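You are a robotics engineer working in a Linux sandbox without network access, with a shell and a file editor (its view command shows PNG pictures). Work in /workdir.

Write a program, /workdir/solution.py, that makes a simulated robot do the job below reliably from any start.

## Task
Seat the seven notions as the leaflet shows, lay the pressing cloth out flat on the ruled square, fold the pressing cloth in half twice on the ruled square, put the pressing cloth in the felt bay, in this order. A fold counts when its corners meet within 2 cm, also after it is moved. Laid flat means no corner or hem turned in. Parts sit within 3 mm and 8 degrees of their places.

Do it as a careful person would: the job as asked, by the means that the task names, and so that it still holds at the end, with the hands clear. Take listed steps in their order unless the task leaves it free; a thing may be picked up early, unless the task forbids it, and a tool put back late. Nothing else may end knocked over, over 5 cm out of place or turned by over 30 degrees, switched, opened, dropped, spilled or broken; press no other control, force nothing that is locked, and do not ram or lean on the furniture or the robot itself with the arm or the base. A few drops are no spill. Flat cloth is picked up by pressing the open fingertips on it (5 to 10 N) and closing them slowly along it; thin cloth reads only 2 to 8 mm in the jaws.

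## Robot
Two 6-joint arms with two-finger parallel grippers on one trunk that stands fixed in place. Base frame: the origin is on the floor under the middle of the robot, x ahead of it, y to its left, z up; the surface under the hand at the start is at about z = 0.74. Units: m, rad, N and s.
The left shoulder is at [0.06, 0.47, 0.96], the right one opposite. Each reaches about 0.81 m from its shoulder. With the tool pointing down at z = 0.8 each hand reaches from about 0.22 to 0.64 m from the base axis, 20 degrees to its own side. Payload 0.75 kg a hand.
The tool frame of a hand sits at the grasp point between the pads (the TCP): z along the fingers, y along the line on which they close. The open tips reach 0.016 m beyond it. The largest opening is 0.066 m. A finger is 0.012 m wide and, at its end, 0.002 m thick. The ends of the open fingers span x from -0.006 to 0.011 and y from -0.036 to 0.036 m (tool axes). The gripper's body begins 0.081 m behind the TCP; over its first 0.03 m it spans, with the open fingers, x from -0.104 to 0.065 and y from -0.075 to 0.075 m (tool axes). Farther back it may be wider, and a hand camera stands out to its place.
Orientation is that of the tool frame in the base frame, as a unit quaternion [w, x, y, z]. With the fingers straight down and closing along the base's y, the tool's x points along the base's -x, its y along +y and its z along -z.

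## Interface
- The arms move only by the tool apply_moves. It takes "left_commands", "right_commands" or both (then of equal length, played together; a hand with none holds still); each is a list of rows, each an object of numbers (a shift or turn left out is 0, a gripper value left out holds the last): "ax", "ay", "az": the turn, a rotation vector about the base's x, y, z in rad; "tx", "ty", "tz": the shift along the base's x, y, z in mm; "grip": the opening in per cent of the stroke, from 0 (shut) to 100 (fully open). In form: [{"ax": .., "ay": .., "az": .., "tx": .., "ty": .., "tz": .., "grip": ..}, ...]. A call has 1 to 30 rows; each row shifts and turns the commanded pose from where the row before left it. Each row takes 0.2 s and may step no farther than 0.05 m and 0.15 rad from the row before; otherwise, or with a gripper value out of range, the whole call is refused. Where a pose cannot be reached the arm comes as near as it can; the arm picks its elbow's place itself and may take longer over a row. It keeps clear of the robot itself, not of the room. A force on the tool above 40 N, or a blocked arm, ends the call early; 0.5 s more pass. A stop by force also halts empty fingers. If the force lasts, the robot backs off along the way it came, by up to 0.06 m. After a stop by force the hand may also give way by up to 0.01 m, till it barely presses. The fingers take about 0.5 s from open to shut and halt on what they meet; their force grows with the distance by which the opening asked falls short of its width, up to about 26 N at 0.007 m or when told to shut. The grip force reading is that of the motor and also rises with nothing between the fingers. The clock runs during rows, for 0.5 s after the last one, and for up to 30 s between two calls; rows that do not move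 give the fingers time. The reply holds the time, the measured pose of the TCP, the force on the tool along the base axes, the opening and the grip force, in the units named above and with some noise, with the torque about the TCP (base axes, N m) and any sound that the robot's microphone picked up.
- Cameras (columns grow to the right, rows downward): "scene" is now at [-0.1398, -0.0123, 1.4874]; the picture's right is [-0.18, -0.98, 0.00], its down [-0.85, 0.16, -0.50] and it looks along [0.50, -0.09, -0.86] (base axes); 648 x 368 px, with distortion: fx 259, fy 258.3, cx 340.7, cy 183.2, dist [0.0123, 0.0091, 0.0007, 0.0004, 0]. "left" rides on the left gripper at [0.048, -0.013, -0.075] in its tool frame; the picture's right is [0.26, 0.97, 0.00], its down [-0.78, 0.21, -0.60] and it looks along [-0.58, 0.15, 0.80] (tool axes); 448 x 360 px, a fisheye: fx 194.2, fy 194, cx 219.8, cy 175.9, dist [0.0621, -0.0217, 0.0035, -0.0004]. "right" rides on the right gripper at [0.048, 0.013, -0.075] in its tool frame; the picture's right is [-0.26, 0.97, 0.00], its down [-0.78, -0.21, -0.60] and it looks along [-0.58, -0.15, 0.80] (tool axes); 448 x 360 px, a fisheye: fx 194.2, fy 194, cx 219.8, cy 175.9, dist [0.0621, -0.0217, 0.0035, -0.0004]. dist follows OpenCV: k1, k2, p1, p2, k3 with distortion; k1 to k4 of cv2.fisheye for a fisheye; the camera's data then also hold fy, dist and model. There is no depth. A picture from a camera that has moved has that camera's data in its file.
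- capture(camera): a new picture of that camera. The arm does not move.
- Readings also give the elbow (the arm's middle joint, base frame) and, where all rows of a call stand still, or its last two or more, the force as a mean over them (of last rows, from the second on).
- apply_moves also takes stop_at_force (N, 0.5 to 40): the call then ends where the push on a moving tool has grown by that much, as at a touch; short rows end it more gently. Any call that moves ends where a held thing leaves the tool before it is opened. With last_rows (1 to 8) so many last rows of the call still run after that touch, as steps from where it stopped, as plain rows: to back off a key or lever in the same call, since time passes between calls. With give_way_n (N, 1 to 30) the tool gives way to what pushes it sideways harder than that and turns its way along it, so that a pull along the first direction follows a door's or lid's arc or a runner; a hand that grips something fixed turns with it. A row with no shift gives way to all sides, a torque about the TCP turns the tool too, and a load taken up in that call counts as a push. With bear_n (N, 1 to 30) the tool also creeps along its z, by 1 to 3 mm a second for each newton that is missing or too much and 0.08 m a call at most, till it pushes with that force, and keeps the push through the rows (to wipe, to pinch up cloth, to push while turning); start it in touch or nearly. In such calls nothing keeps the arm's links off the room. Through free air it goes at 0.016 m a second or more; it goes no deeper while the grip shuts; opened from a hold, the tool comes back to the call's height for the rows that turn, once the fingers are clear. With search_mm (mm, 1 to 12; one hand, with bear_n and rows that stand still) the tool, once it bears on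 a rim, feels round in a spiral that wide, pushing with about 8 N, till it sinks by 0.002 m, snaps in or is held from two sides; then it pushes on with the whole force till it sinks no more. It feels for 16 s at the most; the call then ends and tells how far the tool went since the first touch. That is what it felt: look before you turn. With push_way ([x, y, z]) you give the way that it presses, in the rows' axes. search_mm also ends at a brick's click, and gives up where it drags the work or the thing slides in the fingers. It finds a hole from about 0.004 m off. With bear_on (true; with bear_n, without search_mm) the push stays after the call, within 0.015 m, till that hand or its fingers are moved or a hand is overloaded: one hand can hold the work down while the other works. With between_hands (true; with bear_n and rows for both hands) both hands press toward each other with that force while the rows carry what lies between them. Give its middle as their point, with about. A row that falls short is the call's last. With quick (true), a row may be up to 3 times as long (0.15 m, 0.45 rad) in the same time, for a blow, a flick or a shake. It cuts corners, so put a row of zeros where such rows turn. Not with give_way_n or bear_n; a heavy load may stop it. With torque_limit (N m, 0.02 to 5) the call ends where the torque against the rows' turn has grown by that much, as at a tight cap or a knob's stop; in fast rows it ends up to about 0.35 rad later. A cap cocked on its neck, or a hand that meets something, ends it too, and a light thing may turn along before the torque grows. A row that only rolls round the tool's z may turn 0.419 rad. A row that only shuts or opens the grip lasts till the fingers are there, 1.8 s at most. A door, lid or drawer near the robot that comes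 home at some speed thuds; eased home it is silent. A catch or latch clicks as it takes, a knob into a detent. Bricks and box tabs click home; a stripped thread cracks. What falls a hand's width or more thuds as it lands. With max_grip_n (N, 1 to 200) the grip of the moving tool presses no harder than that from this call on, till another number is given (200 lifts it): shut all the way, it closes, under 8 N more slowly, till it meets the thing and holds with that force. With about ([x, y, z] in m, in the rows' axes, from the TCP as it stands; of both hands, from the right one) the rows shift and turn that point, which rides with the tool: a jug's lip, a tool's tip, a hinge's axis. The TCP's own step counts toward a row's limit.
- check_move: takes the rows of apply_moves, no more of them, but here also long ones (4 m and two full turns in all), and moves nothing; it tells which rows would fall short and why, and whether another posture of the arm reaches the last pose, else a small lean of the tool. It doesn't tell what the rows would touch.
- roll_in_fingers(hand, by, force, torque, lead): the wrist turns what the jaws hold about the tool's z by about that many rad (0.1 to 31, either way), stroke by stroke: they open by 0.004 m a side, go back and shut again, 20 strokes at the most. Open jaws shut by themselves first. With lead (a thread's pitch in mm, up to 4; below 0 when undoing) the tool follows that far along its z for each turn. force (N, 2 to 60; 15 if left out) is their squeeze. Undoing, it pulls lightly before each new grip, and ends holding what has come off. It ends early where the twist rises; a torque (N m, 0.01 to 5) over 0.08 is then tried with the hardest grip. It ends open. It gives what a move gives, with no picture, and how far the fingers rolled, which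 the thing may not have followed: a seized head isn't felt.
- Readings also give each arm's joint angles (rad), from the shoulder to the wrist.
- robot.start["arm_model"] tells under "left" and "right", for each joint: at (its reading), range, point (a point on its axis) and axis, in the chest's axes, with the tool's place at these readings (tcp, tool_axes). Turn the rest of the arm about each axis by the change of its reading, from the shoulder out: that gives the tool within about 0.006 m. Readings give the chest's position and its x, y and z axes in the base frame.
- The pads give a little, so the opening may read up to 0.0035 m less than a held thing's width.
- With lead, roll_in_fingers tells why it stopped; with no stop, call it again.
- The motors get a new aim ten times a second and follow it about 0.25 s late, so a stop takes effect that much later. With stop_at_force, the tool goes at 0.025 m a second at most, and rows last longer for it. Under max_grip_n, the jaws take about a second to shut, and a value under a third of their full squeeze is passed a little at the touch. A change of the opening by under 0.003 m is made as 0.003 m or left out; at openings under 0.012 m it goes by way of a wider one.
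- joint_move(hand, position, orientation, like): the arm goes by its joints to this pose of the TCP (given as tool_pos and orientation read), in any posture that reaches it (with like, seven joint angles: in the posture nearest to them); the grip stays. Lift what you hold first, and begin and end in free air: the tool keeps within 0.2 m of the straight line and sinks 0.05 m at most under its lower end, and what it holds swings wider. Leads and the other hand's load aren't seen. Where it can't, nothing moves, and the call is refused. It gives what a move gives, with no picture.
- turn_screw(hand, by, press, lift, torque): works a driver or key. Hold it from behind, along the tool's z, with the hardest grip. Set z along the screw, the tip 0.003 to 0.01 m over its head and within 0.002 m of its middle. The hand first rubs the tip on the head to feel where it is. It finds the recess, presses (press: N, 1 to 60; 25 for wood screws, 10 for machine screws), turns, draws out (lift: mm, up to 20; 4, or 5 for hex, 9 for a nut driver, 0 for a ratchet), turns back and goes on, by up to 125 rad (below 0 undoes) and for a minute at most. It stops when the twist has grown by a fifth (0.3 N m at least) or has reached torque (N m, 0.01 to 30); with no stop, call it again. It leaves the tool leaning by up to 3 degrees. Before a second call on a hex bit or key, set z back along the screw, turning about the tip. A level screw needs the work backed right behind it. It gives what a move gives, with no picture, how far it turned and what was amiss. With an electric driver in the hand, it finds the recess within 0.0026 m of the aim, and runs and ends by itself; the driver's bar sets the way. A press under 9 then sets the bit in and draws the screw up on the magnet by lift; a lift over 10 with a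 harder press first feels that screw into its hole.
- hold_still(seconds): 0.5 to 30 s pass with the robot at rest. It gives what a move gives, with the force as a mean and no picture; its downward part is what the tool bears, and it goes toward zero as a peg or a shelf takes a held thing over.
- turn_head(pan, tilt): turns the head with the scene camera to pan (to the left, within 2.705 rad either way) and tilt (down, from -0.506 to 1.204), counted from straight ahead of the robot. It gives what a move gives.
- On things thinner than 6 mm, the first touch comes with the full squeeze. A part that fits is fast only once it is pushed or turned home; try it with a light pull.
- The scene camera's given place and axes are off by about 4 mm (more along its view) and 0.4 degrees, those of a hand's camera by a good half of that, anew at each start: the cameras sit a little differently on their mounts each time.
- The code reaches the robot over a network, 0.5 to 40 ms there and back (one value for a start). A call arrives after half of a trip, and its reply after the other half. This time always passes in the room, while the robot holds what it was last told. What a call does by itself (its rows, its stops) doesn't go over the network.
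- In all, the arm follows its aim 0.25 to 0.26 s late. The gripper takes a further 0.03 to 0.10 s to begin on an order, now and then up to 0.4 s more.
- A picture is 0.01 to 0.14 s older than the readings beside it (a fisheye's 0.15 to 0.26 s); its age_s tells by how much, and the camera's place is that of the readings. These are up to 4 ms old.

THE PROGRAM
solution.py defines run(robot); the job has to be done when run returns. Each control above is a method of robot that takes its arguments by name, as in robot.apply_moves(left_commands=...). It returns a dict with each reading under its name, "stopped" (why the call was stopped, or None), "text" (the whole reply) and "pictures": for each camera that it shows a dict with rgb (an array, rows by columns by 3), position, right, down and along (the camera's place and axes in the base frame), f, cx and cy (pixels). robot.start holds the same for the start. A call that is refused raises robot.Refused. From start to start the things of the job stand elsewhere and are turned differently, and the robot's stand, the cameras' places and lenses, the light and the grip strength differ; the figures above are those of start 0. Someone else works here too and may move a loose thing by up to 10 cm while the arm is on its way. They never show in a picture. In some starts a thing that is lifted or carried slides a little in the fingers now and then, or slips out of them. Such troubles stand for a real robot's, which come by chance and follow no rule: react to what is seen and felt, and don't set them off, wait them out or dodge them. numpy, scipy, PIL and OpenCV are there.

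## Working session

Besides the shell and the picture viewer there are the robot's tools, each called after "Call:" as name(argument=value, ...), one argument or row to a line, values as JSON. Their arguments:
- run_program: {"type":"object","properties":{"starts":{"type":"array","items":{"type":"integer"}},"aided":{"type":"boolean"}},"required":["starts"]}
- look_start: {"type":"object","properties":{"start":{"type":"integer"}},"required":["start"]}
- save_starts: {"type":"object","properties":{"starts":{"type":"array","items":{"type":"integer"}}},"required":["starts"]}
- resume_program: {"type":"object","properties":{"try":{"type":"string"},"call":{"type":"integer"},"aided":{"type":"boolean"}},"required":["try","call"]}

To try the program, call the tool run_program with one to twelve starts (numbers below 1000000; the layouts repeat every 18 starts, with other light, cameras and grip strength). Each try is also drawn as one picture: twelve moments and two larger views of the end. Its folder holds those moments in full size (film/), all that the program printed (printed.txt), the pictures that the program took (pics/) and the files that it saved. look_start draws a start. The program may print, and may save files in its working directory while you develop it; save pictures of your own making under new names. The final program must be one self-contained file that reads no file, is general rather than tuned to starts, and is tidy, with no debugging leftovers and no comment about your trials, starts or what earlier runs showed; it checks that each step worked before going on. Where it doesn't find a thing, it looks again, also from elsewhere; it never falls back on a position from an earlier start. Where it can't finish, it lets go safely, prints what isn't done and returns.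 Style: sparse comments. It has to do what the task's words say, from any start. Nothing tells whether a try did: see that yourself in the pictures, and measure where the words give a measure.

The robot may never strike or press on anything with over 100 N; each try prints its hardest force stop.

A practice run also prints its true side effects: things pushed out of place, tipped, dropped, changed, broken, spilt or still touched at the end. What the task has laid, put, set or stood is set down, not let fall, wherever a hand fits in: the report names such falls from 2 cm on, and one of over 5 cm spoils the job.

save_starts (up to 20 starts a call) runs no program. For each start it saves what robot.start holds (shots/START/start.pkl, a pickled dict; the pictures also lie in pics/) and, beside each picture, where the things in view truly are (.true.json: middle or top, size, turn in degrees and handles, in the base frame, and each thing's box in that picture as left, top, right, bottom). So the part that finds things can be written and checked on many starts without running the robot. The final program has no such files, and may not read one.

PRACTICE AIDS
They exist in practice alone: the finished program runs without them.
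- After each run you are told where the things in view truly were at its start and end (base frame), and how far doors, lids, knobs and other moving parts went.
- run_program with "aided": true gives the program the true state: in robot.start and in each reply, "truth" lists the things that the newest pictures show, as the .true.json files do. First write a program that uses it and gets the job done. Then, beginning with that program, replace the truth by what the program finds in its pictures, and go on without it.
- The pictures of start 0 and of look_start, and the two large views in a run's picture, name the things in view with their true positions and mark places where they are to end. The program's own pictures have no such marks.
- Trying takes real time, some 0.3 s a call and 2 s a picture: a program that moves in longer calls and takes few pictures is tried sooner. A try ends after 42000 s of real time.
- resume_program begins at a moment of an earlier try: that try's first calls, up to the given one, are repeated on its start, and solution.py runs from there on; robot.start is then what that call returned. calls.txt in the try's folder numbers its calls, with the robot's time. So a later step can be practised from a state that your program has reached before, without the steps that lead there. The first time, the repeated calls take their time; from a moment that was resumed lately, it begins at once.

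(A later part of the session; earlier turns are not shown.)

View /workdir/start0/pics/000_scene.png

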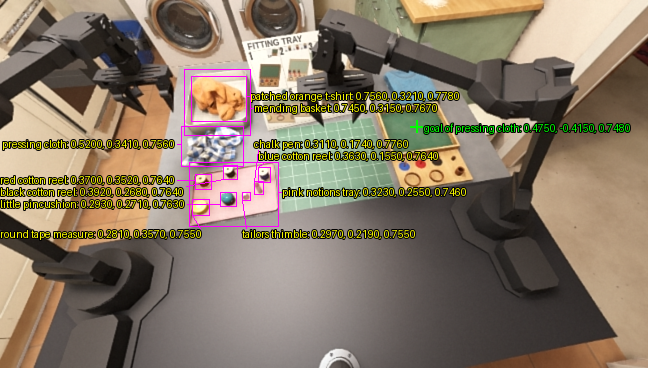

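```bash
cd /workdir && ls runs/006*; python3 - <<'P'
from dev import *
V=views('006_start0')
print([(i,v.tag,v.pose.p.round(2).tolist()) for i,v in enumerate(V)])
print(json.dumps(V[-1].truth)[:5000])
show('a',montage([label(upright(v),i) for i,v in enumerate(V) if v.fisheye],4,1.0))
P
```

```text
runs/006_start0:
calls.txt
film
film.png
log.pkl
pics
printed.txt
solution.py

runs/006_start3:
calls.txt
film
film.png
log.pkl
pics
printed.txt
solution.py
[(0, 'scene', [-0.14, -0.0, 1.51]), (1, 'tray', [0.31, -0.33, 0.97]), (2, 'tray', [0.28, -0.36, 0.91]), (3, 'tray', [0.27, -0.42, 0.91]), (4, 'tray', [0.25, -0.5, 0.9]), (5, 'tray', [0.24, -0.44, 0.88]), (6, 'tray', [0.29, -0.52, 0.89]), (7, 'tray', [0.25, -0.33, 0.89]), (8, 'tray', [0.41, -0.4, 0.93]), (9, 'pink', [0.31, 0.26, 0.99]), (10, 'pink', [0.28, 0.25, 0.99]), (11, 'pink', [0.27, 0.32, 0.95]), (12, 'blue cotton reel', [0.31, 0.17, 0.92]), (13, 'tailors thimble', [0.25, 0.24, 0.92]), (14, 'round tape measure', [0.23, 0.38, 0.92]), (15, 'little pincushion', [0.24, 0.29, 0.92]), (16, 'chalk pen', [0.26, 0.19, 0.92]), (17, 'scene', [-0.14, -0.0, 1.51])]
{"blue cotton reel": {"name": "blue cotton reel", "centre": [0.363, 0.155, 0.764], "size": [0.032, 0.03, 0.04], "yaw": 179.0, "tilt": 0, "foot_top_z": [0.744, 0.784]}, "red cotton reel": {"name": "red cotton reel", "centre": [0.37, 0.352, 0.764], "size": [0.032, 0.03, 0.04], "yaw": -89.0, "tilt": 0, "foot_top_z": [0.744, 0.784]}, "black cotton reel": {"name": "black cotton reel", "centre": [0.392, 0.268, 0.764], "size": [0.032, 0.03, 0.04], "yaw": 78.0, "tilt": 0, "foot_top_z": [0.744, 0.784]}, "tailors thimble": {"name": "tailors thimble", "centre": [0.297, 0.219, 0.755], "size": [0.021, 0.02, 0.023], "yaw": 163.0, "tilt": 0, "foot_top_z": [0.744, 0.767]}, "round tape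 measure": {"name": "round tape measure", "centre": [0.281, 0.357, 0.755], "size": [0.045, 0.045, 0.022], "yaw": 74.0, "tilt": 0, "foot_top_z": [0.744, 0.766]}, "little pincushion": {"name": "little pincushion", "centre": [0.293, 0.271, 0.763], "size": [0.038, 0.038, 0.038], "yaw": -150.0, "tilt": 0, "foot_top_z": [0.744, 0.782]}, "chalk pen": {"name": "chalk pen", "centre": [0.311, 0.174, 0.776], "size": [0.016, 0.016, 0.064], "yaw": 47.0, "tilt": 0, "foot_top_z": [0.744, 0.808]}, "pressing cloth": {"name": "pressing cloth", "centre": [0.52, 0.341, 0.756], "corners": [[0.473, 0.446, 0.741], [0.461, 0.26, 0.748], [0.577, 0.243, 0.755], [0.589, 0.436, 0.741]], "top_z": 0.789, "own_corners": [[0.473, 0.446, 0.741], [0.46, 0.3, 0.74], [0.578, 0.287, 0.741], [0.589, 0.436, 0.741]], "lies_open": 0.3}, "ruled square": {"name": "ruled square", "top": [0.4, -0.08, 0.74], "size": [0.38, 0.36], "yaw": -90.0}, "felt bay": {"name": "felt bay", "top": [0.475, -0.415, 0.748], "size": [0.236, 0.216], "yaw": -90.0}, "pink notions tray": {"name": "pink notions tray", "centre": [0.323, 0.255, 0.746], "size": [0.27, 0.19, 0.012], "yaw": -89.0, "tilt": 0, "foot_top_z": [0.74, 0.752]}, "patched orange t-shirt": {"name": "patched orange t-shirt", "centre": [0.756, 0.321, 0.778], "corners": [[0.642, 0.295, 0.75], [0.76, 0.221, 0.746], [0.847, 0.295, 0.762], [0.781, 0.412, 0.796]], "top_z": 0.858, "own_corners": [[0.786, 0.298, 0.745], [0.728, 0.309, 0.745], [0.661, 0.288, 0.745], [0.806, 0.364, 0.745]], "lies_open": 0.17, "neck": [0.721, 0.325, 0.804]}, "mending basket": {"name": "mending basket", "centre": [0.745, 0.315, 0.767], "size": [0.22, 0.29, 0.055], "yaw": -90.0, "tilt": 0, "foot_top_z": [0.74, 0.795]}, "wooden fitting tray": {"name": "wooden fitting tray", "centre": [0.41, -0.415, 0.758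], "size": [0.25, 0.36, 0.036], "yaw": -90.0, "tilt": 0, "foot_top_z": [0.74, 0.776]}, "leaflet": {"name": "leaflet", "centre": [0.691, -0.06, 0.873], "size": [0.42, 0.193, 0.265], "yaw": -84.0, "tilt": 0, "foot_top_z": [0.74, 1.005]}, "folded blue t-shirt": {"name": "folded blue t-shirt", "centre": [0.705, -0.47, 0.771], "size": [0.189, 0.229, 0.021], "yaw": -89.0, "tilt": 0, "foot_top_z": [0.761, 0.782]}}
```

View /workdir/view/a.png

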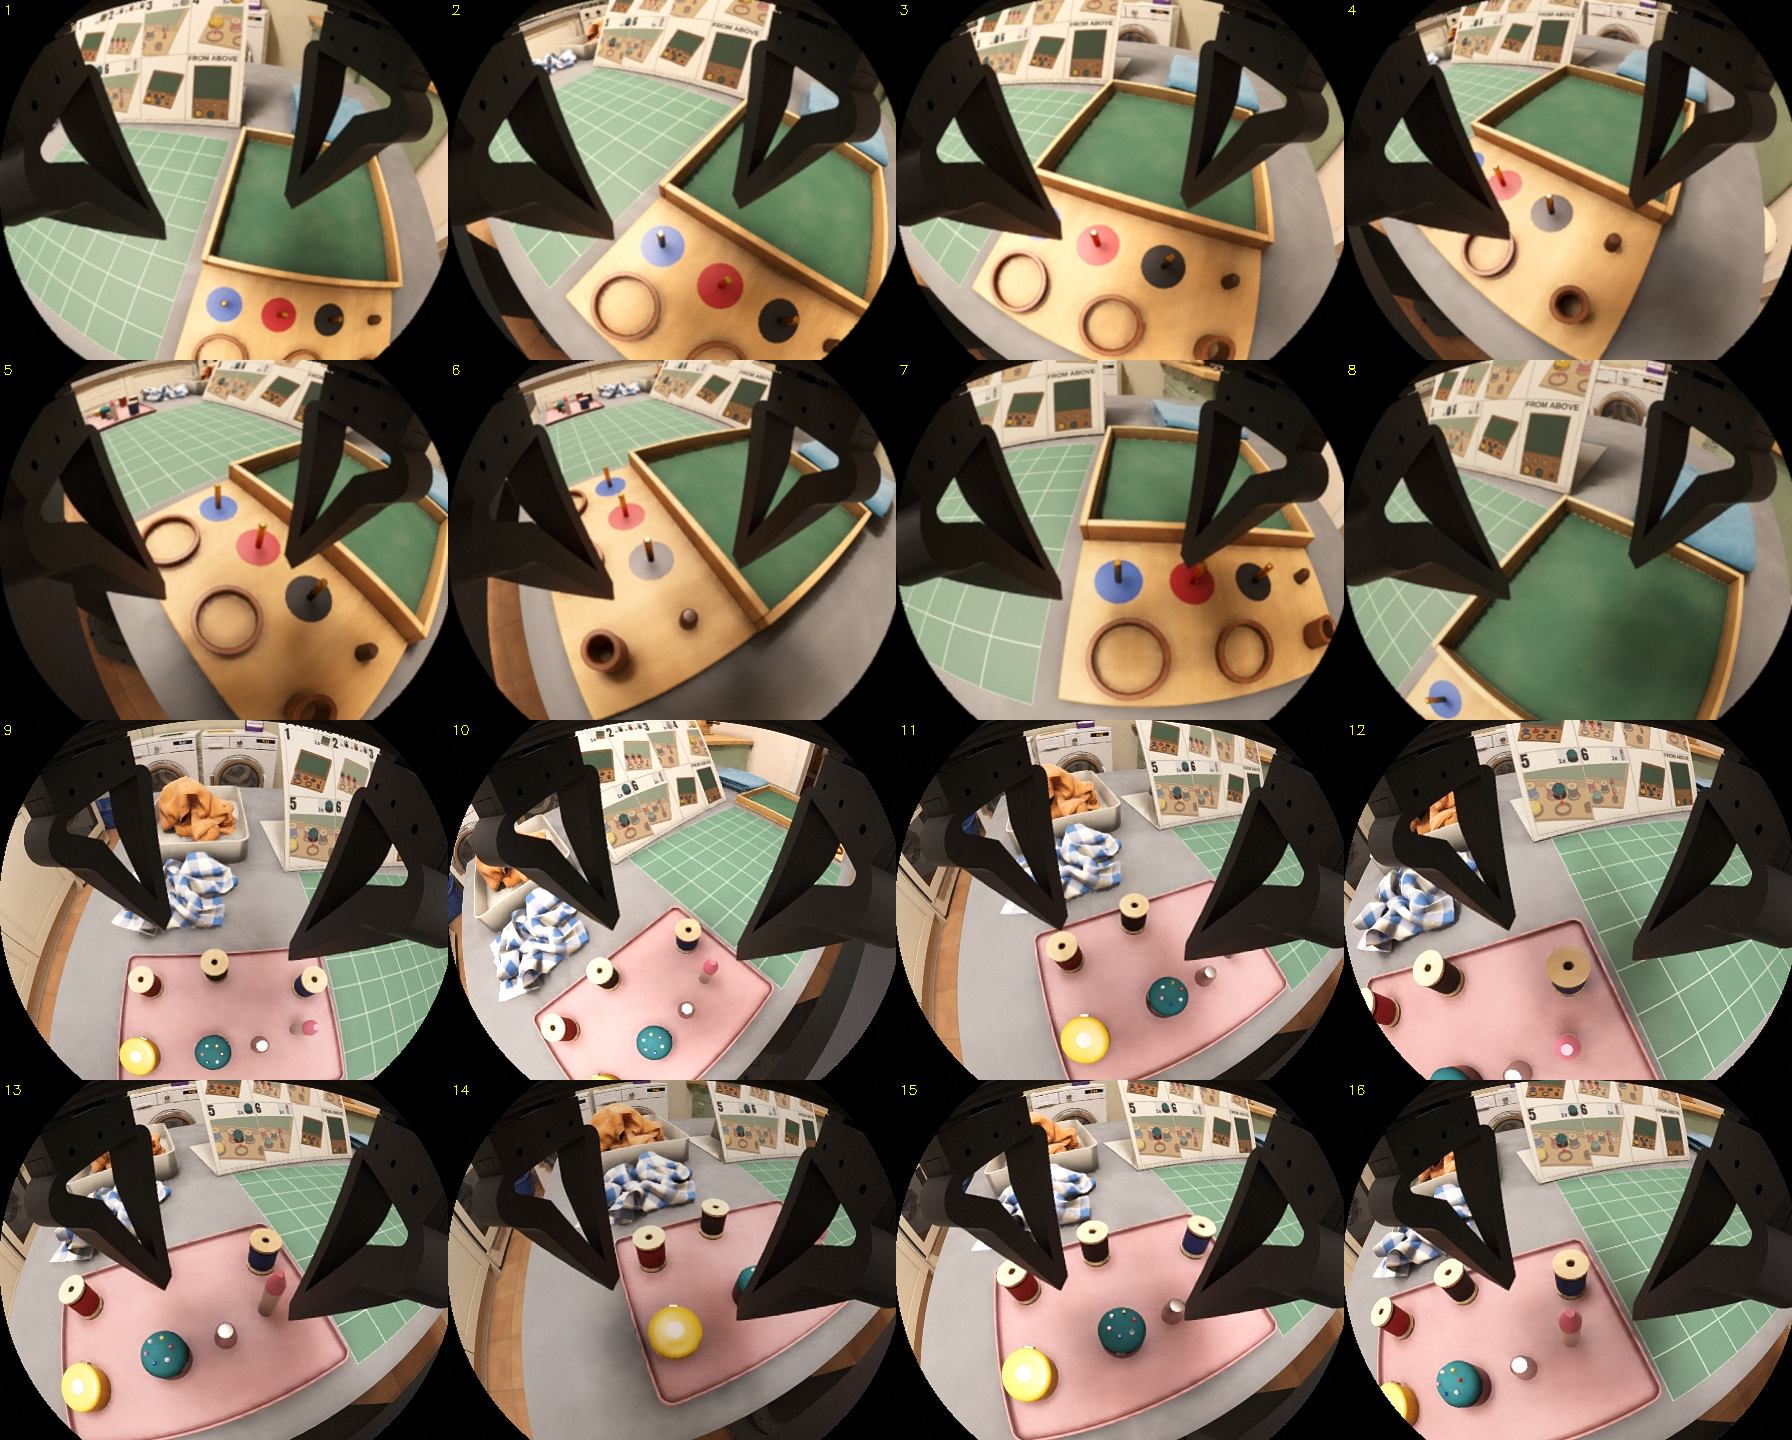

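```bash
cd /workdir && python3 - <<'P'
from dev import *
ims=[]
for run in ('006_start0','006_start3'):
  V=views(run)
  for n in ['blue cotton reel','red cotton reel','black cotton reel','tailors thimble','round tape measure','little pincushion','chalk pen']:
    for i in (11,13):
        v=V[i]; t=V[-1].truth[n]; c=np.array(t['centre'])+v.mat.p-V[-1].truth['ruled square']['top']
        z=unit(c-v.pose.p); x=unit(np.cross(z,UP)); y=np.cross(z,x)
        g=np.arange(-0.04,0.04,0.00033); pts=c+g[None,:,None]*x+g[:,None,None]*y
        ims.append(label(sample(v.rgb,v.project(pts)),f'{np.degrees(np.arccos(-z[2])):.0f}'))
show('a',montage(ims,7,1.0))
P
ls runs/00[3-5]*/pics | head -50
```

```text
runs/003_start0/pics:
000_left.json
000_left.png
000_right.json
000_right.png
000_scene.json
000_scene.png
002_right.json
002_right.png
004_right.json
004_right.png
007_right.json
007_right.png
009_right.json
009_right.png
011_right.json
011_right.png
014_right.json
014_right.png
016_right.json
016_right.png
018_right.json
018_right.png
020_right.json
020_right.png
023_scene.json
023_scene.png
025_left.json
025_left.png
027_left.json
027_left.png
030_left.json
030_left.png

runs/004_start0/pics:
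000_left.json
000_left.png
000_right.json
000_right.png
000_scene.json
000_scene.png
003_right.json
003_right.png
006_right.json
006_right.png
008_right.json
008_right.png
010_right.json
010_right.png
013_right.jsonTraceback (most recent call last):
  File "<stdin>", line 7, in <module>
AttributeError: 'NoneType' object has no attribute 'p'
```

View /workdir/view/a.png

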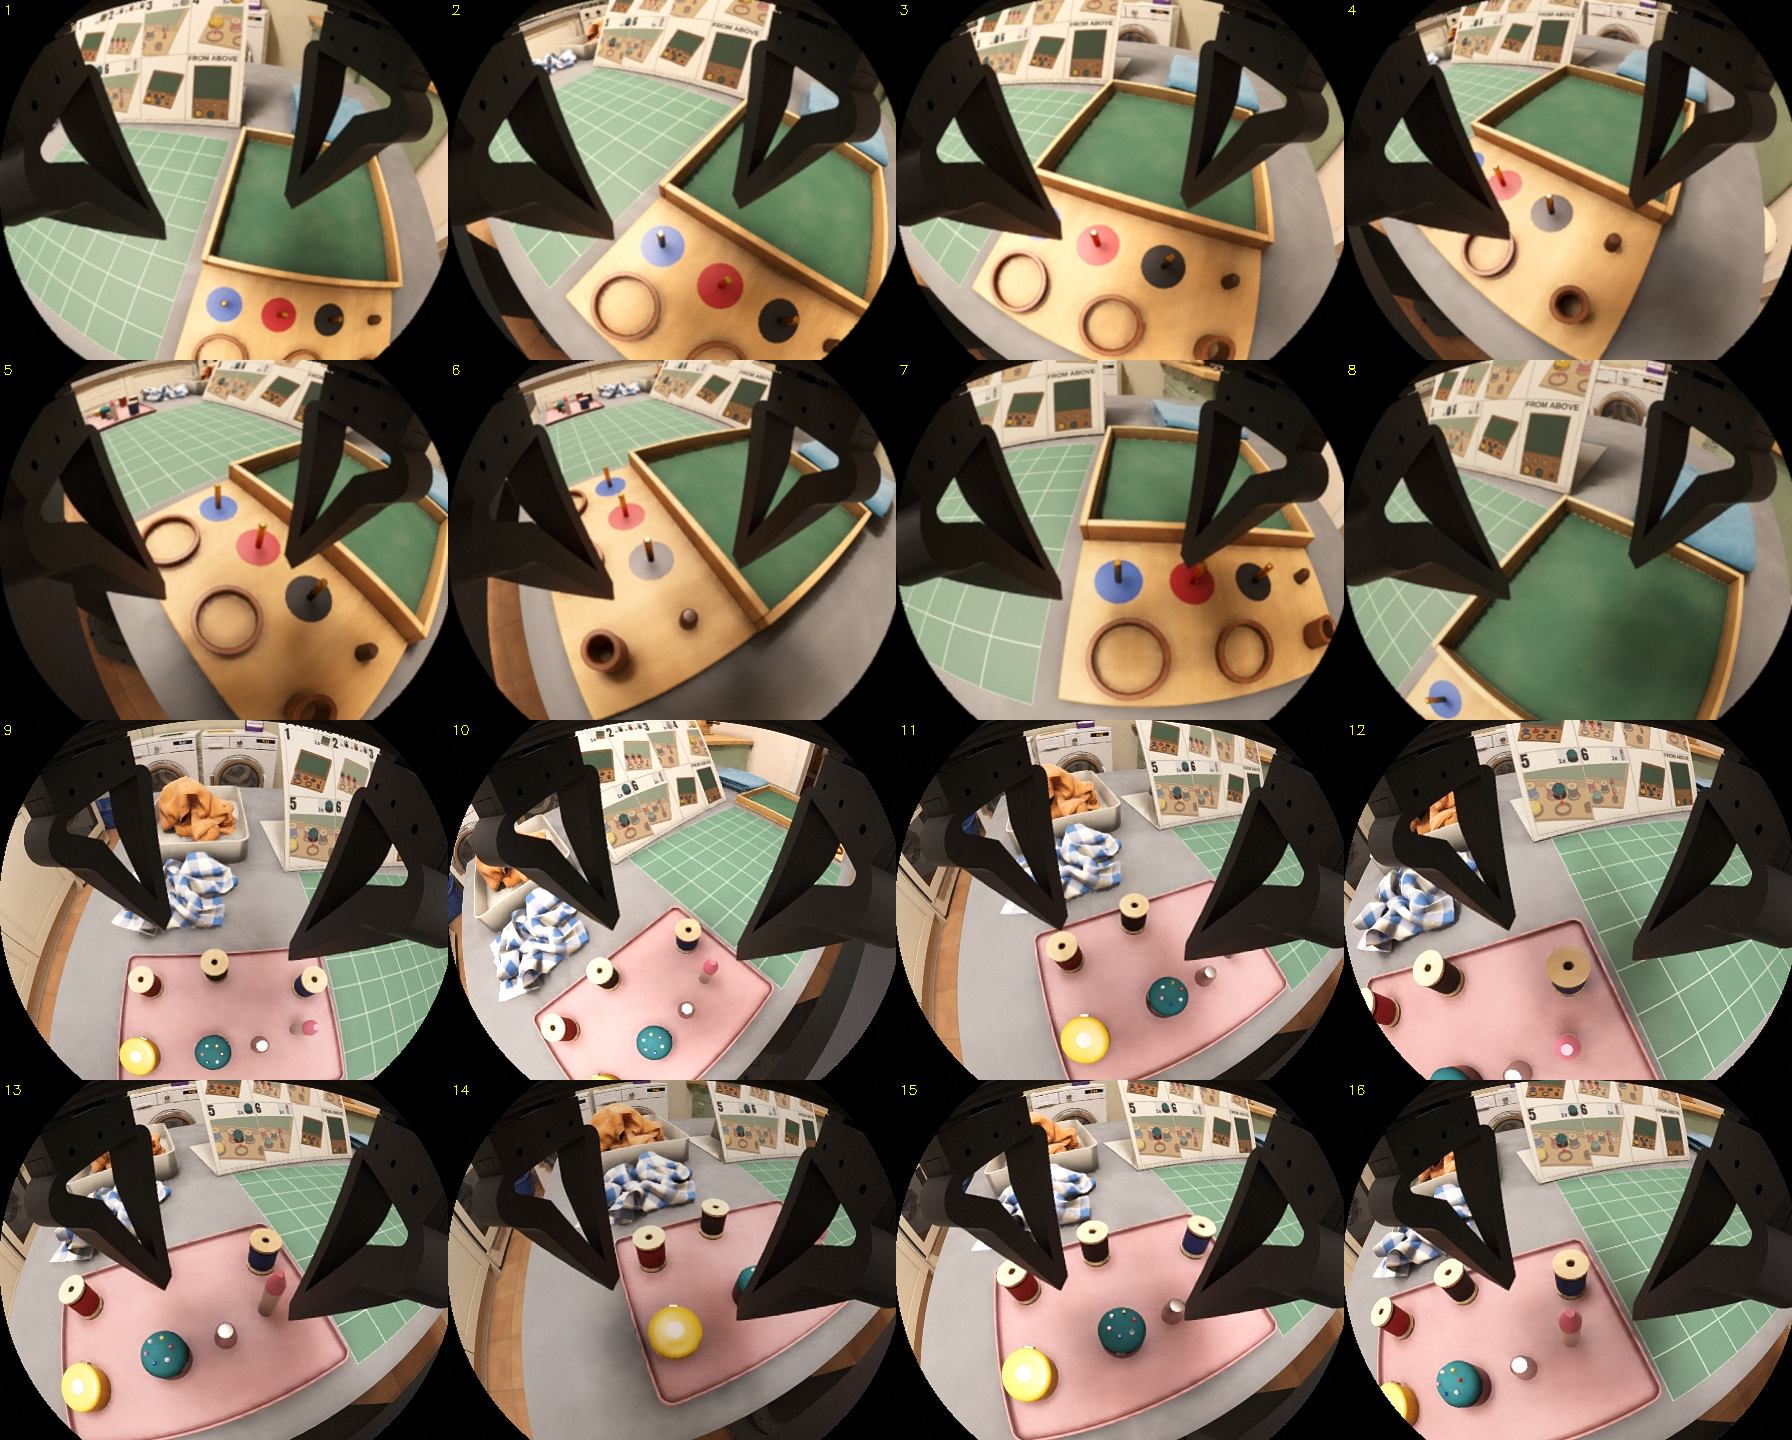

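```bash
cd /workdir && cat > e48.py <<'E'
def camera_at(arm,p,target,yaw=None):
    d=unit(target-p); yaw=bearing(d) if yaw is None else yaw
    tilt=np.arccos(-d[2])
    R=tool_axes(yaw,(tilt-0.35)*unit(d[:2]))
    return Pose(p-R@[0.045,0,-0.075],R)
def body(robot):
    rig,L,R=begin(robot); m=rig.mat
    keep('scene',_scene(rig))
    for x,y,z,yaw in ((-0.07,0.27,0.94,-0.2),(-0.07,0.42,0.94,-0.2),(-0.0,0.35,0.95,0.0),(-0.1,0.33,0.9,-0.9),(-0.1,0.3,0.9,0.6)):
        p=at_height(m([x,y,0]),z); rig.go(L,L.over(p,yaw),width=OPENING,within=0.02); look_on_mat(rig,L); LOG[-1]['tag']='pink'
    rig.park(L)
    for x,y,z,yaw in ((-0.08,-0.3,0.92,0.0),(-0.1,-0.27,0.86,-0.6),(-0.08,-0.36,0.85,0.6),(-0.06,-0.4,0.85,1.2),(-0.08,-0.3,0.84,1.2),(-0.08,-0.4,0.84,0.0)):
        p=at_height(m([x,y,0]),z); rig.go(R,R.over(p,yaw),width=OPENING,within=0.02); look_on_mat(rig,R); LOG[-1]['tag']='tray'
    if abs(m.p[0]-0.4)<0.02 and m.p[1]>-0.1:
      for y,z in ((-0.15,0.93),(-0.15,1.04),(-0.03,1.04),(-0.03,0.93)):
        p=at_height(m([0.14,y,0]),z); Rr=tool_axes(0.0,[0.55,0.1]); rig.go(R,Pose(p,Rr),width=OPENING,within=0.02); keep('leaflet',rig.look(R))
    rig.park(R); keep('scene',_scene(rig))
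E
./x.sh e48.py
```

```text
(no output)
```

Call:
run_program(
  starts=[0,2,7,11],
  aided=true,
)

```text
start 0: the program ran to its end; ended at 112 s after 85 calls; force stops 0; side effects: none; picture: runs/078_start0/film.png
truly, at the start (base frame, m): blue cotton reel middle [0.363, 0.155, 0.764], turned 179.0 degrees; red cotton reel middle [0.37, 0.352, 0.764], turned -89.0 degrees; black cotton reel middle [0.392, 0.268, 0.764], turned 78.0 degrees; tailors thimble middle [0.297, 0.219, 0.755], turned 163.0 degrees; round tape measure middle [0.281, 0.357, 0.755], turned 74.0 degrees; little pincushion middle [0.293, 0.271, 0.763], turned -150.0 degrees; chalk pen middle [0.311, 0.174, 0.776], turned 47.0 degrees; pressing cloth middle [0.52, 0.341, 0.756], its own corners [[0.473, 0.446, 0.741], [0.46, 0.3, 0.74], [0.578, 0.287, 0.741], [0.589, 0.436, 0.741]], 30% lying open; ruled square top [0.4, -0.08, 0.74], turned -90.0 degrees; felt bay top [0.475, -0.415, 0.748], turned -90.0 degrees; pink notions tray middle [0.323, 0.255, 0.746], turned -89.0 degrees; patched orange t-shirt middle [0.756, 0.321, 0.778], its own corners (two of the hem, then the upper outer ends) [[0.786, 0.298, 0.745], [0.728, 0.309, 0.745], [0.661, 0.288, 0.745], [0.806, 0.364, 0.745]], the middle of its top edge [0.721, 0.325, 0.804], 17% lying open; mending basket middle [0.745, 0.315, 0.767], turned -90.0 degrees
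truly, at the end (base frame, m): blue cotton reel middle [0.363, 0.155, 0.764], turned 179.0 degrees; red cotton reel middle [0.37, 0.352, 0.764], turned -89.0 degrees; black cotton reel middle [0.392, 0.268, 0.764], turned 78.0 degrees; tailors thimble middle [0.297, 0.219, 0.755], turned 163.0 degrees; round tape measure middle [0.281, 0.357, 0.755], turned 74.0 degrees; little pincushion middle [0.293, 0.271, 0.763], turned -150.0 degrees; chalk pen middle [0.311, 0.174, 0.776], turned 47.0 degrees; pressing cloth middle [0.52, 0.341, 0.756], its own corners [[0.473, 0.446, 0.741], [0.46, 0.3, 0.74], [0.578, 0.287, 0.741], [0.589, 0.436, 0.741]], 30% lying open; ruled square top [0.4, -0.08, 0.74], turned -90.0 degrees; felt bay top [0.475, -0.415, 0.748], turned -90.0 degrees; wooden fitting tray middle [0.41, -0.415, 0.758], turned -90.0 degrees; pink notions tray middle [0.323, 0.255, 0.746], turned -89.0 degrees; folded blue t-shirt middle [0.705, -0.47, 0.771], turned -89.0 degrees
== call 27 t 40.1 calibrated

start 2: the program ran to its end; ended at 93 s after 71 calls; force stops 0; side effects: none; picture: runs/078_start2/film.png
truly, at the start (base frame, m): blue cotton reel middle [0.504, 0.128, 0.76], turned -159.0 degrees; red cotton reel middle [0.417, 0.139, 0.764], turned 53.0 degrees; black cotton reel middle [0.287, 0.176, 0.764], turned 87.0 degrees; tailors thimble middle [0.336, 0.159, 0.755], turned -97.0 degrees; round tape measure middle [0.391, 0.29, 0.755], turned 160.0 degrees; little pincushion middle [0.298, 0.286, 0.763], turned 33.0 degrees; chalk pen middle [0.301, 0.13, 0.776], turned -168.0 degrees; pressing cloth middle [0.57, 0.291, 0.756], its own corners [[0.523, 0.396, 0.741], [0.51, 0.25, 0.74], [0.628, 0.237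, 0.741], [0.639, 0.386, 0.741]], 30% lying open; ruled square top [0.45, -0.13, 0.74], turned -90.0 degrees; felt bay top [0.525, -0.465, 0.748], turned -90.0 degrees; pink notions tray middle [0.362, 0.234, 0.746], turned -92.0 degrees
truly, at the end (base frame, m): blue cotton reel middle [0.504, 0.128, 0.76], turned -159.0 degrees; red cotton reel middle [0.417, 0.139, 0.764], turned 53.0 degrees; black cotton reel middle [0.287, 0.176, 0.764], turned 87.0 degrees; tailors thimble middle [0.336, 0.159, 0.755], turned -97.0 degrees; round tape measure middle [0.391, 0.29, 0.755], turned 160.0 degrees; little pincushion middle [0.298, 0.286, 0.763], turned 33.0 degrees; chalk pen middle [0.301, 0.13, 0.776], turned -168.0 degrees; pressing cloth middle [0.57, 0.291, 0.756], its own corners [[0.523, 0.396, 0.741], [0.51, 0.25, 0.74], [0.628, 0.237, 0.741], [0.639, 0.386, 0.741]], 30% lying open; ruled square top [0.45, -0.13, 0.74], turned -90.0 degrees; felt bay top [0.525, -0.465, 0.748], turned -90.0 degrees; wooden fitting tray middle [0.46, -0.465, 0.758], turned -90.0 degrees; pink notions tray middle [0.362, 0.234, 0.746], turned -92.0 degrees
== call 29 t 40.3 calibrated

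start 7: the program ran to its end; ended at 114 s after 86 calls; force stops 0; side effects: none; picture: runs/078_start7/film.png
truly, at the start (base frame, m): blue cotton reel middle [0.395, 0.175, 0.764], turned -127.0 degrees; red cotton reel middle [0.454, 0.154, 0.76], turned 123.0 degrees; black cotton reel middle [0.283, 0.157, 0.764], turned -37.0 degrees; tailors thimble middle [0.269, 0.211, 0.755], turned -139.0 degrees; round tape measure middle [0.269, 0.373, 0.755], turned -46.0 degrees; little pincushion middle [0.379, 0.358, 0.763], turned 43.0 degrees; chalk pen middle [0.339, 0.217, 0.776], turned 13.0 degrees; pressing cloth middle [0.519, 0.341, 0.756], its own corners [[0.473, 0.446, 0.741], [0.46, 0.3, 0.74], [0.577, 0.287, 0.741], [0.589, 0.436, 0.741]], 30% lying open; ruled square top [0.4, -0.08, 0.74], turned -90.0 degrees; felt bay top [0.475, -0.415, 0.748], turned -90.0 degrees; pink notions tray middle [0.325, 0.265, 0.746], turned -90.0 degrees; patched orange t-shirt middle [0.756, 0.321, 0.778], its own corners (two of the hem, then the upper outer ends) [[0.786, 0.298, 0.745], [0.728, 0.309, 0.745], [0.661, 0.289, 0.745], [0.806, 0.364, 0.745]], the middle of its top edge [0.721, 0.325, 0.804], 17% lying open; leaflet middle [0.746, -0.087, 0.873], turned -104.0 degrees; mending basket middle [0.745, 0.315, 0.767], turned -90.0 degrees; wooden fitting tray middle [0.41, -0.415, 0.758], turned -90.0 degrees
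truly, at the end (base frame, m): blue cotton reel middle [0.395, 0.175, 0.764], turned -127.0 degrees; red cotton reel middle [0.454, 0.154, 0.76], turned 123.0 degrees; black cotton reel middle [0.283, 0.157, 0.764], turned -37.0 degrees; tailors thimble middle [0.269, 0.211, 0.755], turned -139.0 degrees; round tape measure middle [0.269, 0.373, 0.755], turned -46.0 degrees; little pincushion middle [0.379, 0.358, 0.763], turned 43.0 degrees; chalk pen middle [0.339, 0.217, 0.776], turned 13.0 degrees; pressing cloth middle [0.519, 0.341, 0.756], its own corners [[0.473, 0.446, 0.741], [0.46, 0.3, 0.74], [0.577, 0.287, 0.741], [0.589, 0.436, 0.741]], 30% lying open; ruled square top [0.4, -0.08, 0.74], turned -90.0 degrees; felt bay top [0.475, -0.415, 0.748], turned -90.0 degrees; wooden fitting tray middle [0.41, -0.415, 0.758], turned -90.0 degrees; pink notions tray middle [0.325, 0.265, 0.746], turned -90.0 degrees
== call 28 t 41.1 calibrated

start 11: the program ran to its end; ended at 96 s after 73 calls; force stops 0; side effects: none; picture: runs/078_start11/film.png
truly, at the start (base frame, m): blue cotton reel middle [0.467, 0.17, 0.764], turned -87.0 degrees; red cotton reel middle [0.444, 0.344, 0.764], turned 172.0 degrees; black cotton reel middle [0.424, 0.225, 0.764], turned -81.0 degrees; tailors thimble middle [0.491, 0.253, 0.755], turned -68.0 degrees; round tape measure middle [0.346, 0.37, 0.755], turned 33.0 degrees; little pincushion middle [0.398, 0.175, 0.763], turned 92.0 degrees; chalk pen middle [0.521, 0.198, 0.772], turned 148.0 degrees; pressing cloth middle [0.62, 0.341, 0.756], its own corners [[0.573, 0.446, 0.741], [0.56, 0.3, 0.74], [0.678, 0.287, 0.741], [0.689, 0.436, 0.741]], 30% lying open; ruled square top [0.5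, -0.08, 0.74], turned -90.0 degrees; felt bay top [0.575, -0.415, 0.748], turned -90.0 degrees; pink notions tray middle [0.412, 0.264, 0.746], turned -87.0 degrees
truly, at the end (base frame, m): blue cotton reel middle [0.467, 0.17, 0.764], turned -87.0 degrees; red cotton reel middle [0.444, 0.344, 0.764], turned 172.0 degrees; black cotton reel middle [0.424, 0.225, 0.764], turned -81.0 degrees; tailors thimble middle [0.491, 0.253, 0.755], turned -68.0 degrees; round tape measure middle [0.346, 0.37, 0.755], turned 33.0 degrees; little pincushion middle [0.398, 0.175, 0.763], turned 92.0 degrees; chalk pen middle [0.521, 0.198, 0.772], turned 148.0 degrees; pressing cloth middle [0.62, 0.341, 0.756], its own corners [[0.573, 0.446, 0.741], [0.56, 0.3, 0.74], [0.678, 0.287, 0.741], [0.689, 0.436, 0.741]], 30% lying open; ruled square top [0.5, -0.08, 0.74], turned -90.0 degrees; felt bay top [0.575, -0.415, 0.748], turned -90.0 degrees; wooden fitting tray middle [0.51, -0.415, 0.758], turned -90.0 degrees; pink notions tray middle [0.412, 0.264, 0.746], turned -87.0 degrees
== call 30 t 42.2 calibrated
```

```bash
cd /workdir && cat >> dev.py <<'E'
def zoom(v,c,half=0.04,n=240):
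    z=unit(c-v.pose.p); x=unit(np.cross(z,UP)); y=np.cross(z,x)
    g=np.linspace(-half,half,n); pts=c+g[None,:,None]*x+g[:,None,None]*y
    return np.clip(cv2.remap(v.rgb,v.project(pts).astype(np.float32),None,cv2.INTER_CUBIC),0,255).astype(np.uint8), pts
def tpos(v,n,key='centre'): return np.array(v.truth[n][key])+v.mat.p-v.truth['ruled square']['top']
NAMES=['blue cotton reel','red cotton reel','black cotton reel','tailors thimble','round tape measure','little pincushion','chalk pen']
E
python3 - <<'P'
from dev import *
ims=[]
for run in ('078_start0','078_start2','078_start7','078_start11'):
  V=[v for v in views(run) if v.tag=='pink']
  for n in NAMES:
        v=V[3] if run!='078_start0' else V[4]; c=tpos(V[-1],n)
        ims.append(label(zoom(v,c,0.04,200)[0],f'{np.degrees(np.arccos(-unit(c-v.pose.p)[2])):.0f}'))
a=montage(ims,7,1.0)
V=[v for v in views('078_start0') if v.tag=='leaflet']
b=montage([big(upright(v)[10:290,100:380],1.25) for v in V],4,1.0)
show('a',np.vstack([a,b]))
P
```

```text
(no output)
```

View /workdir/view/a.png

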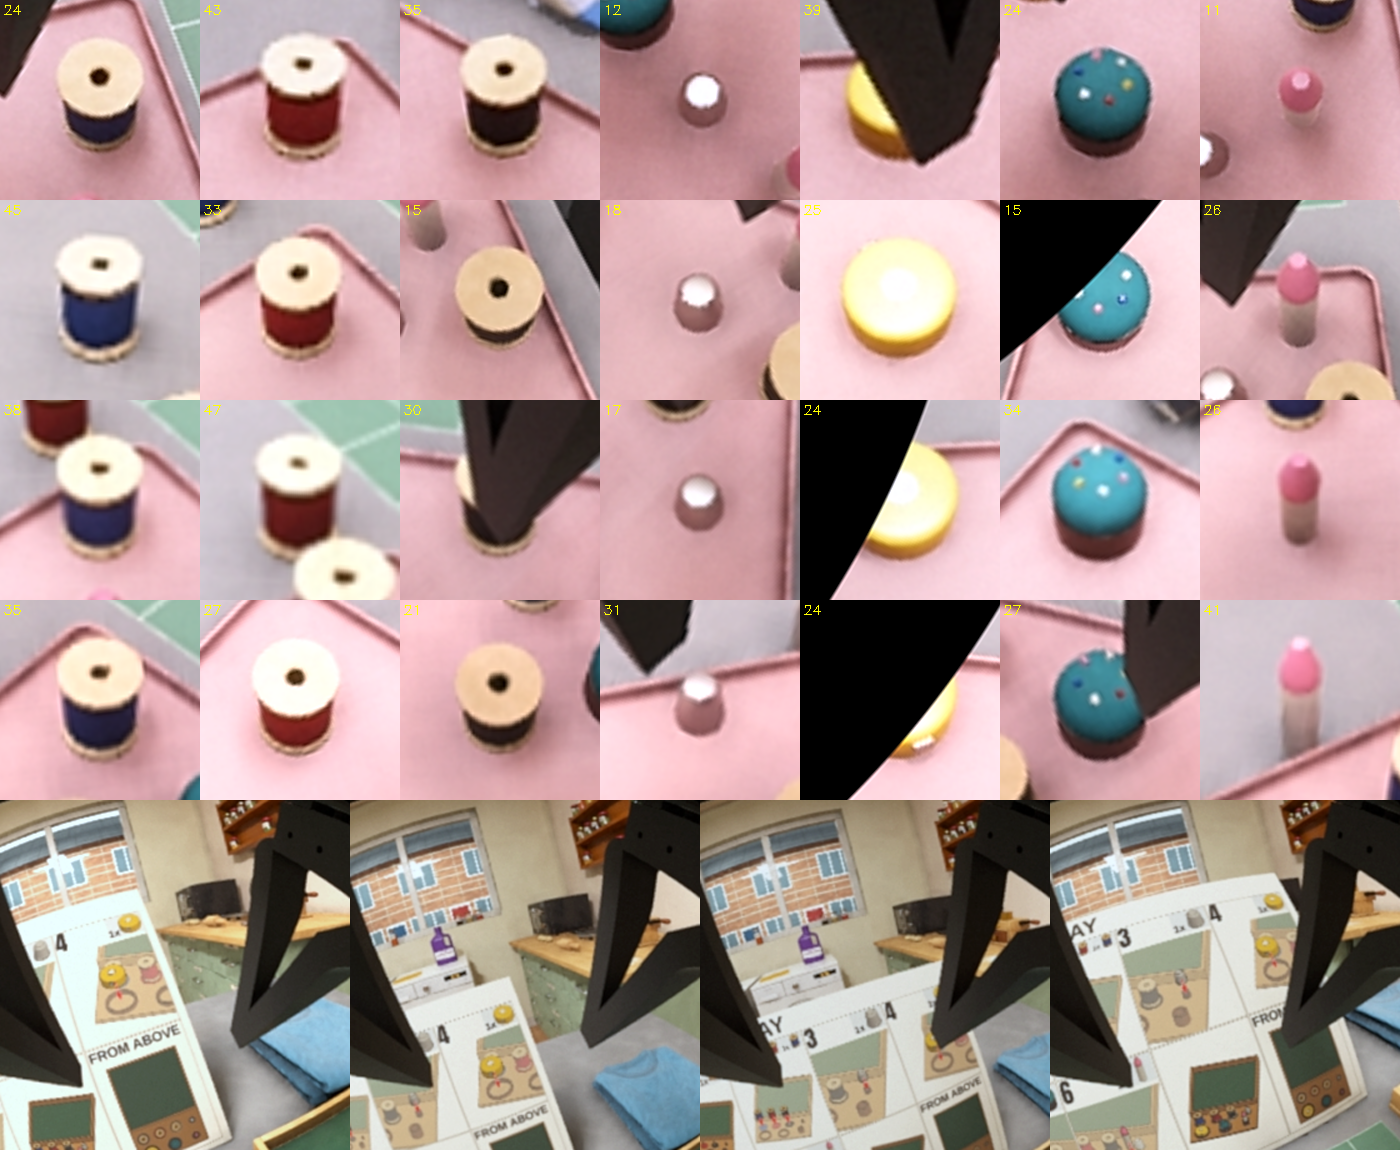

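```bash
cd /workdir && python3 - <<'P'
from dev import *
V=[v for v in views('078_start0') if v.tag=='leaflet']; W=[v for v in views('078_start7') if v.tag=='leaflet']
a=[big(upright(V[0])[90:200,160:260],3.5),big(upright(V[0])[205:315,170:270],3.5),big(upright(W[0])[80:190,140:240],3.5),big(upright(W[0])[200:310,150:250],3.5)]
a=montage(a,4,1.0)
V=[v for v in views('078_start0') if v.tag=='tray']
print([v.sure for v in V])
b=montage([label(upright(v),i) for i,v in enumerate(V)],3,1.0)
show('a',np.vstack([a[:,:b.shape[1]],b]))
P
```

```text
[np.True_, np.True_, np.True_, np.True_, np.True_, False]
```

View /workdir/view/a.png

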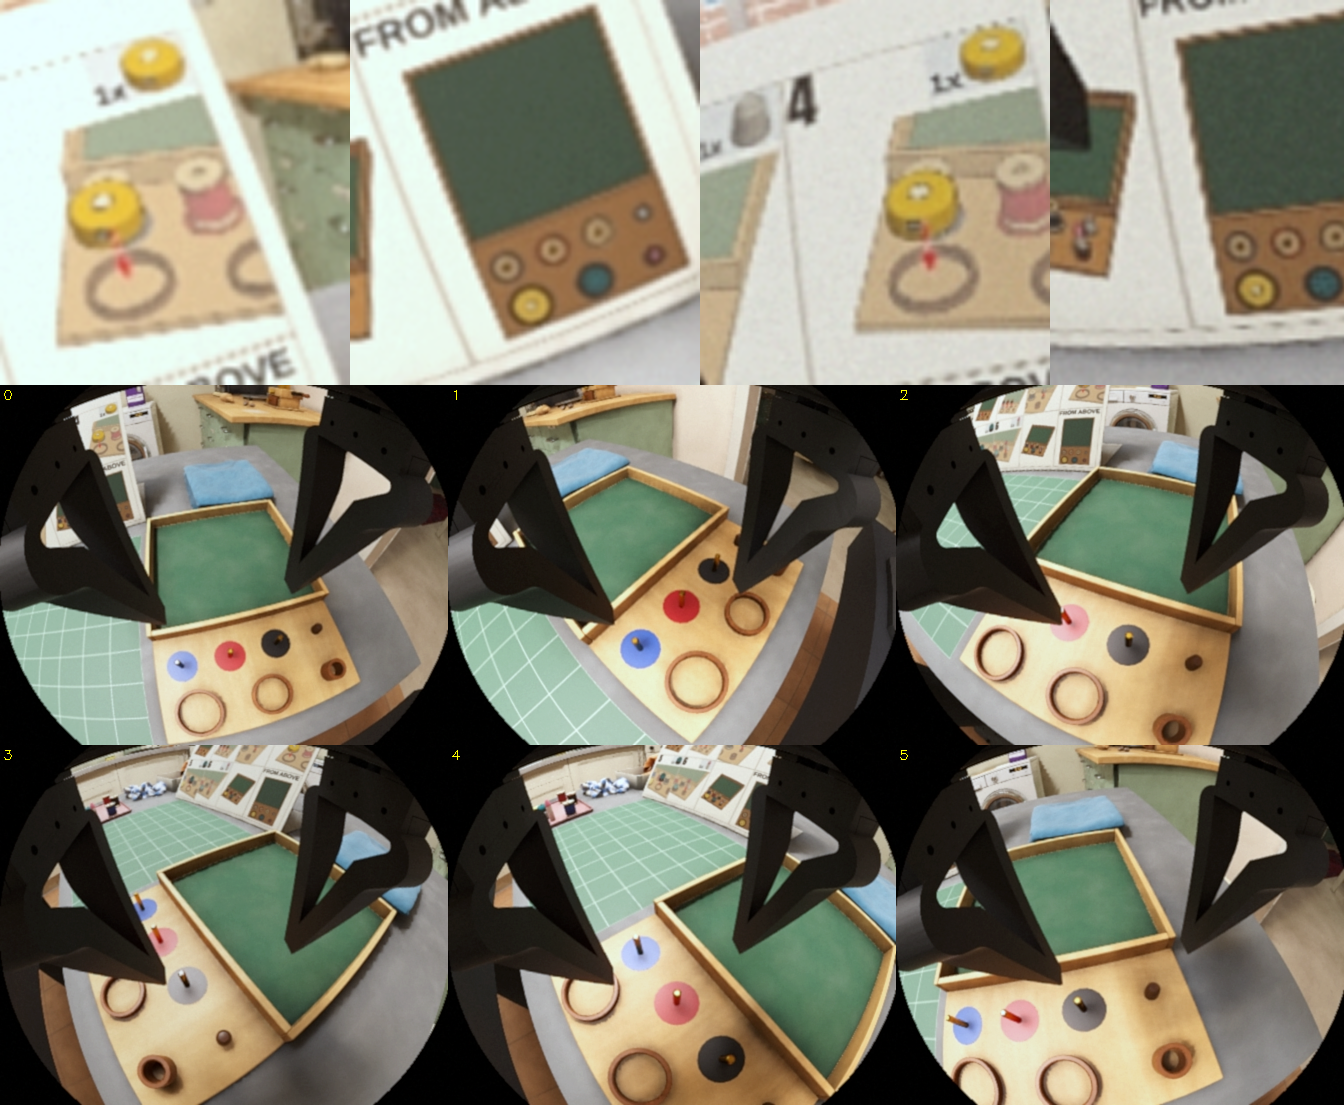

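```bash
cd /workdir && python3 - <<'P'
from dev import *
ims=[]
S=[(-0.088,0.09),(-0.088,0.03),(-0.088,-0.09),(-0.147,0.08),(-0.147,-0.005),(-0.147,-0.085)]
for run,ks in (('078_start0',(1,4,3,1,4,3)),('078_start2',(4,4,2,1,1,3)),('078_start11',(1,1,5,2,2,2))):
  V=[v for v in views(run) if v.tag=='tray']
  for s,k in zip(S,ks):
        v=V[k]; c=at_height(tpos(V[-1],'wooden fitting tray')+[s[0],s[1],0],0.752)
        ims.append(label(zoom(v,c,0.034,240)[0],f'{np.degrees(np.arccos(-unit(c-v.pose.p)[2])):.0f}'))
show('a',montage(ims,6,1.0))
P
```

```text
(no output)
```

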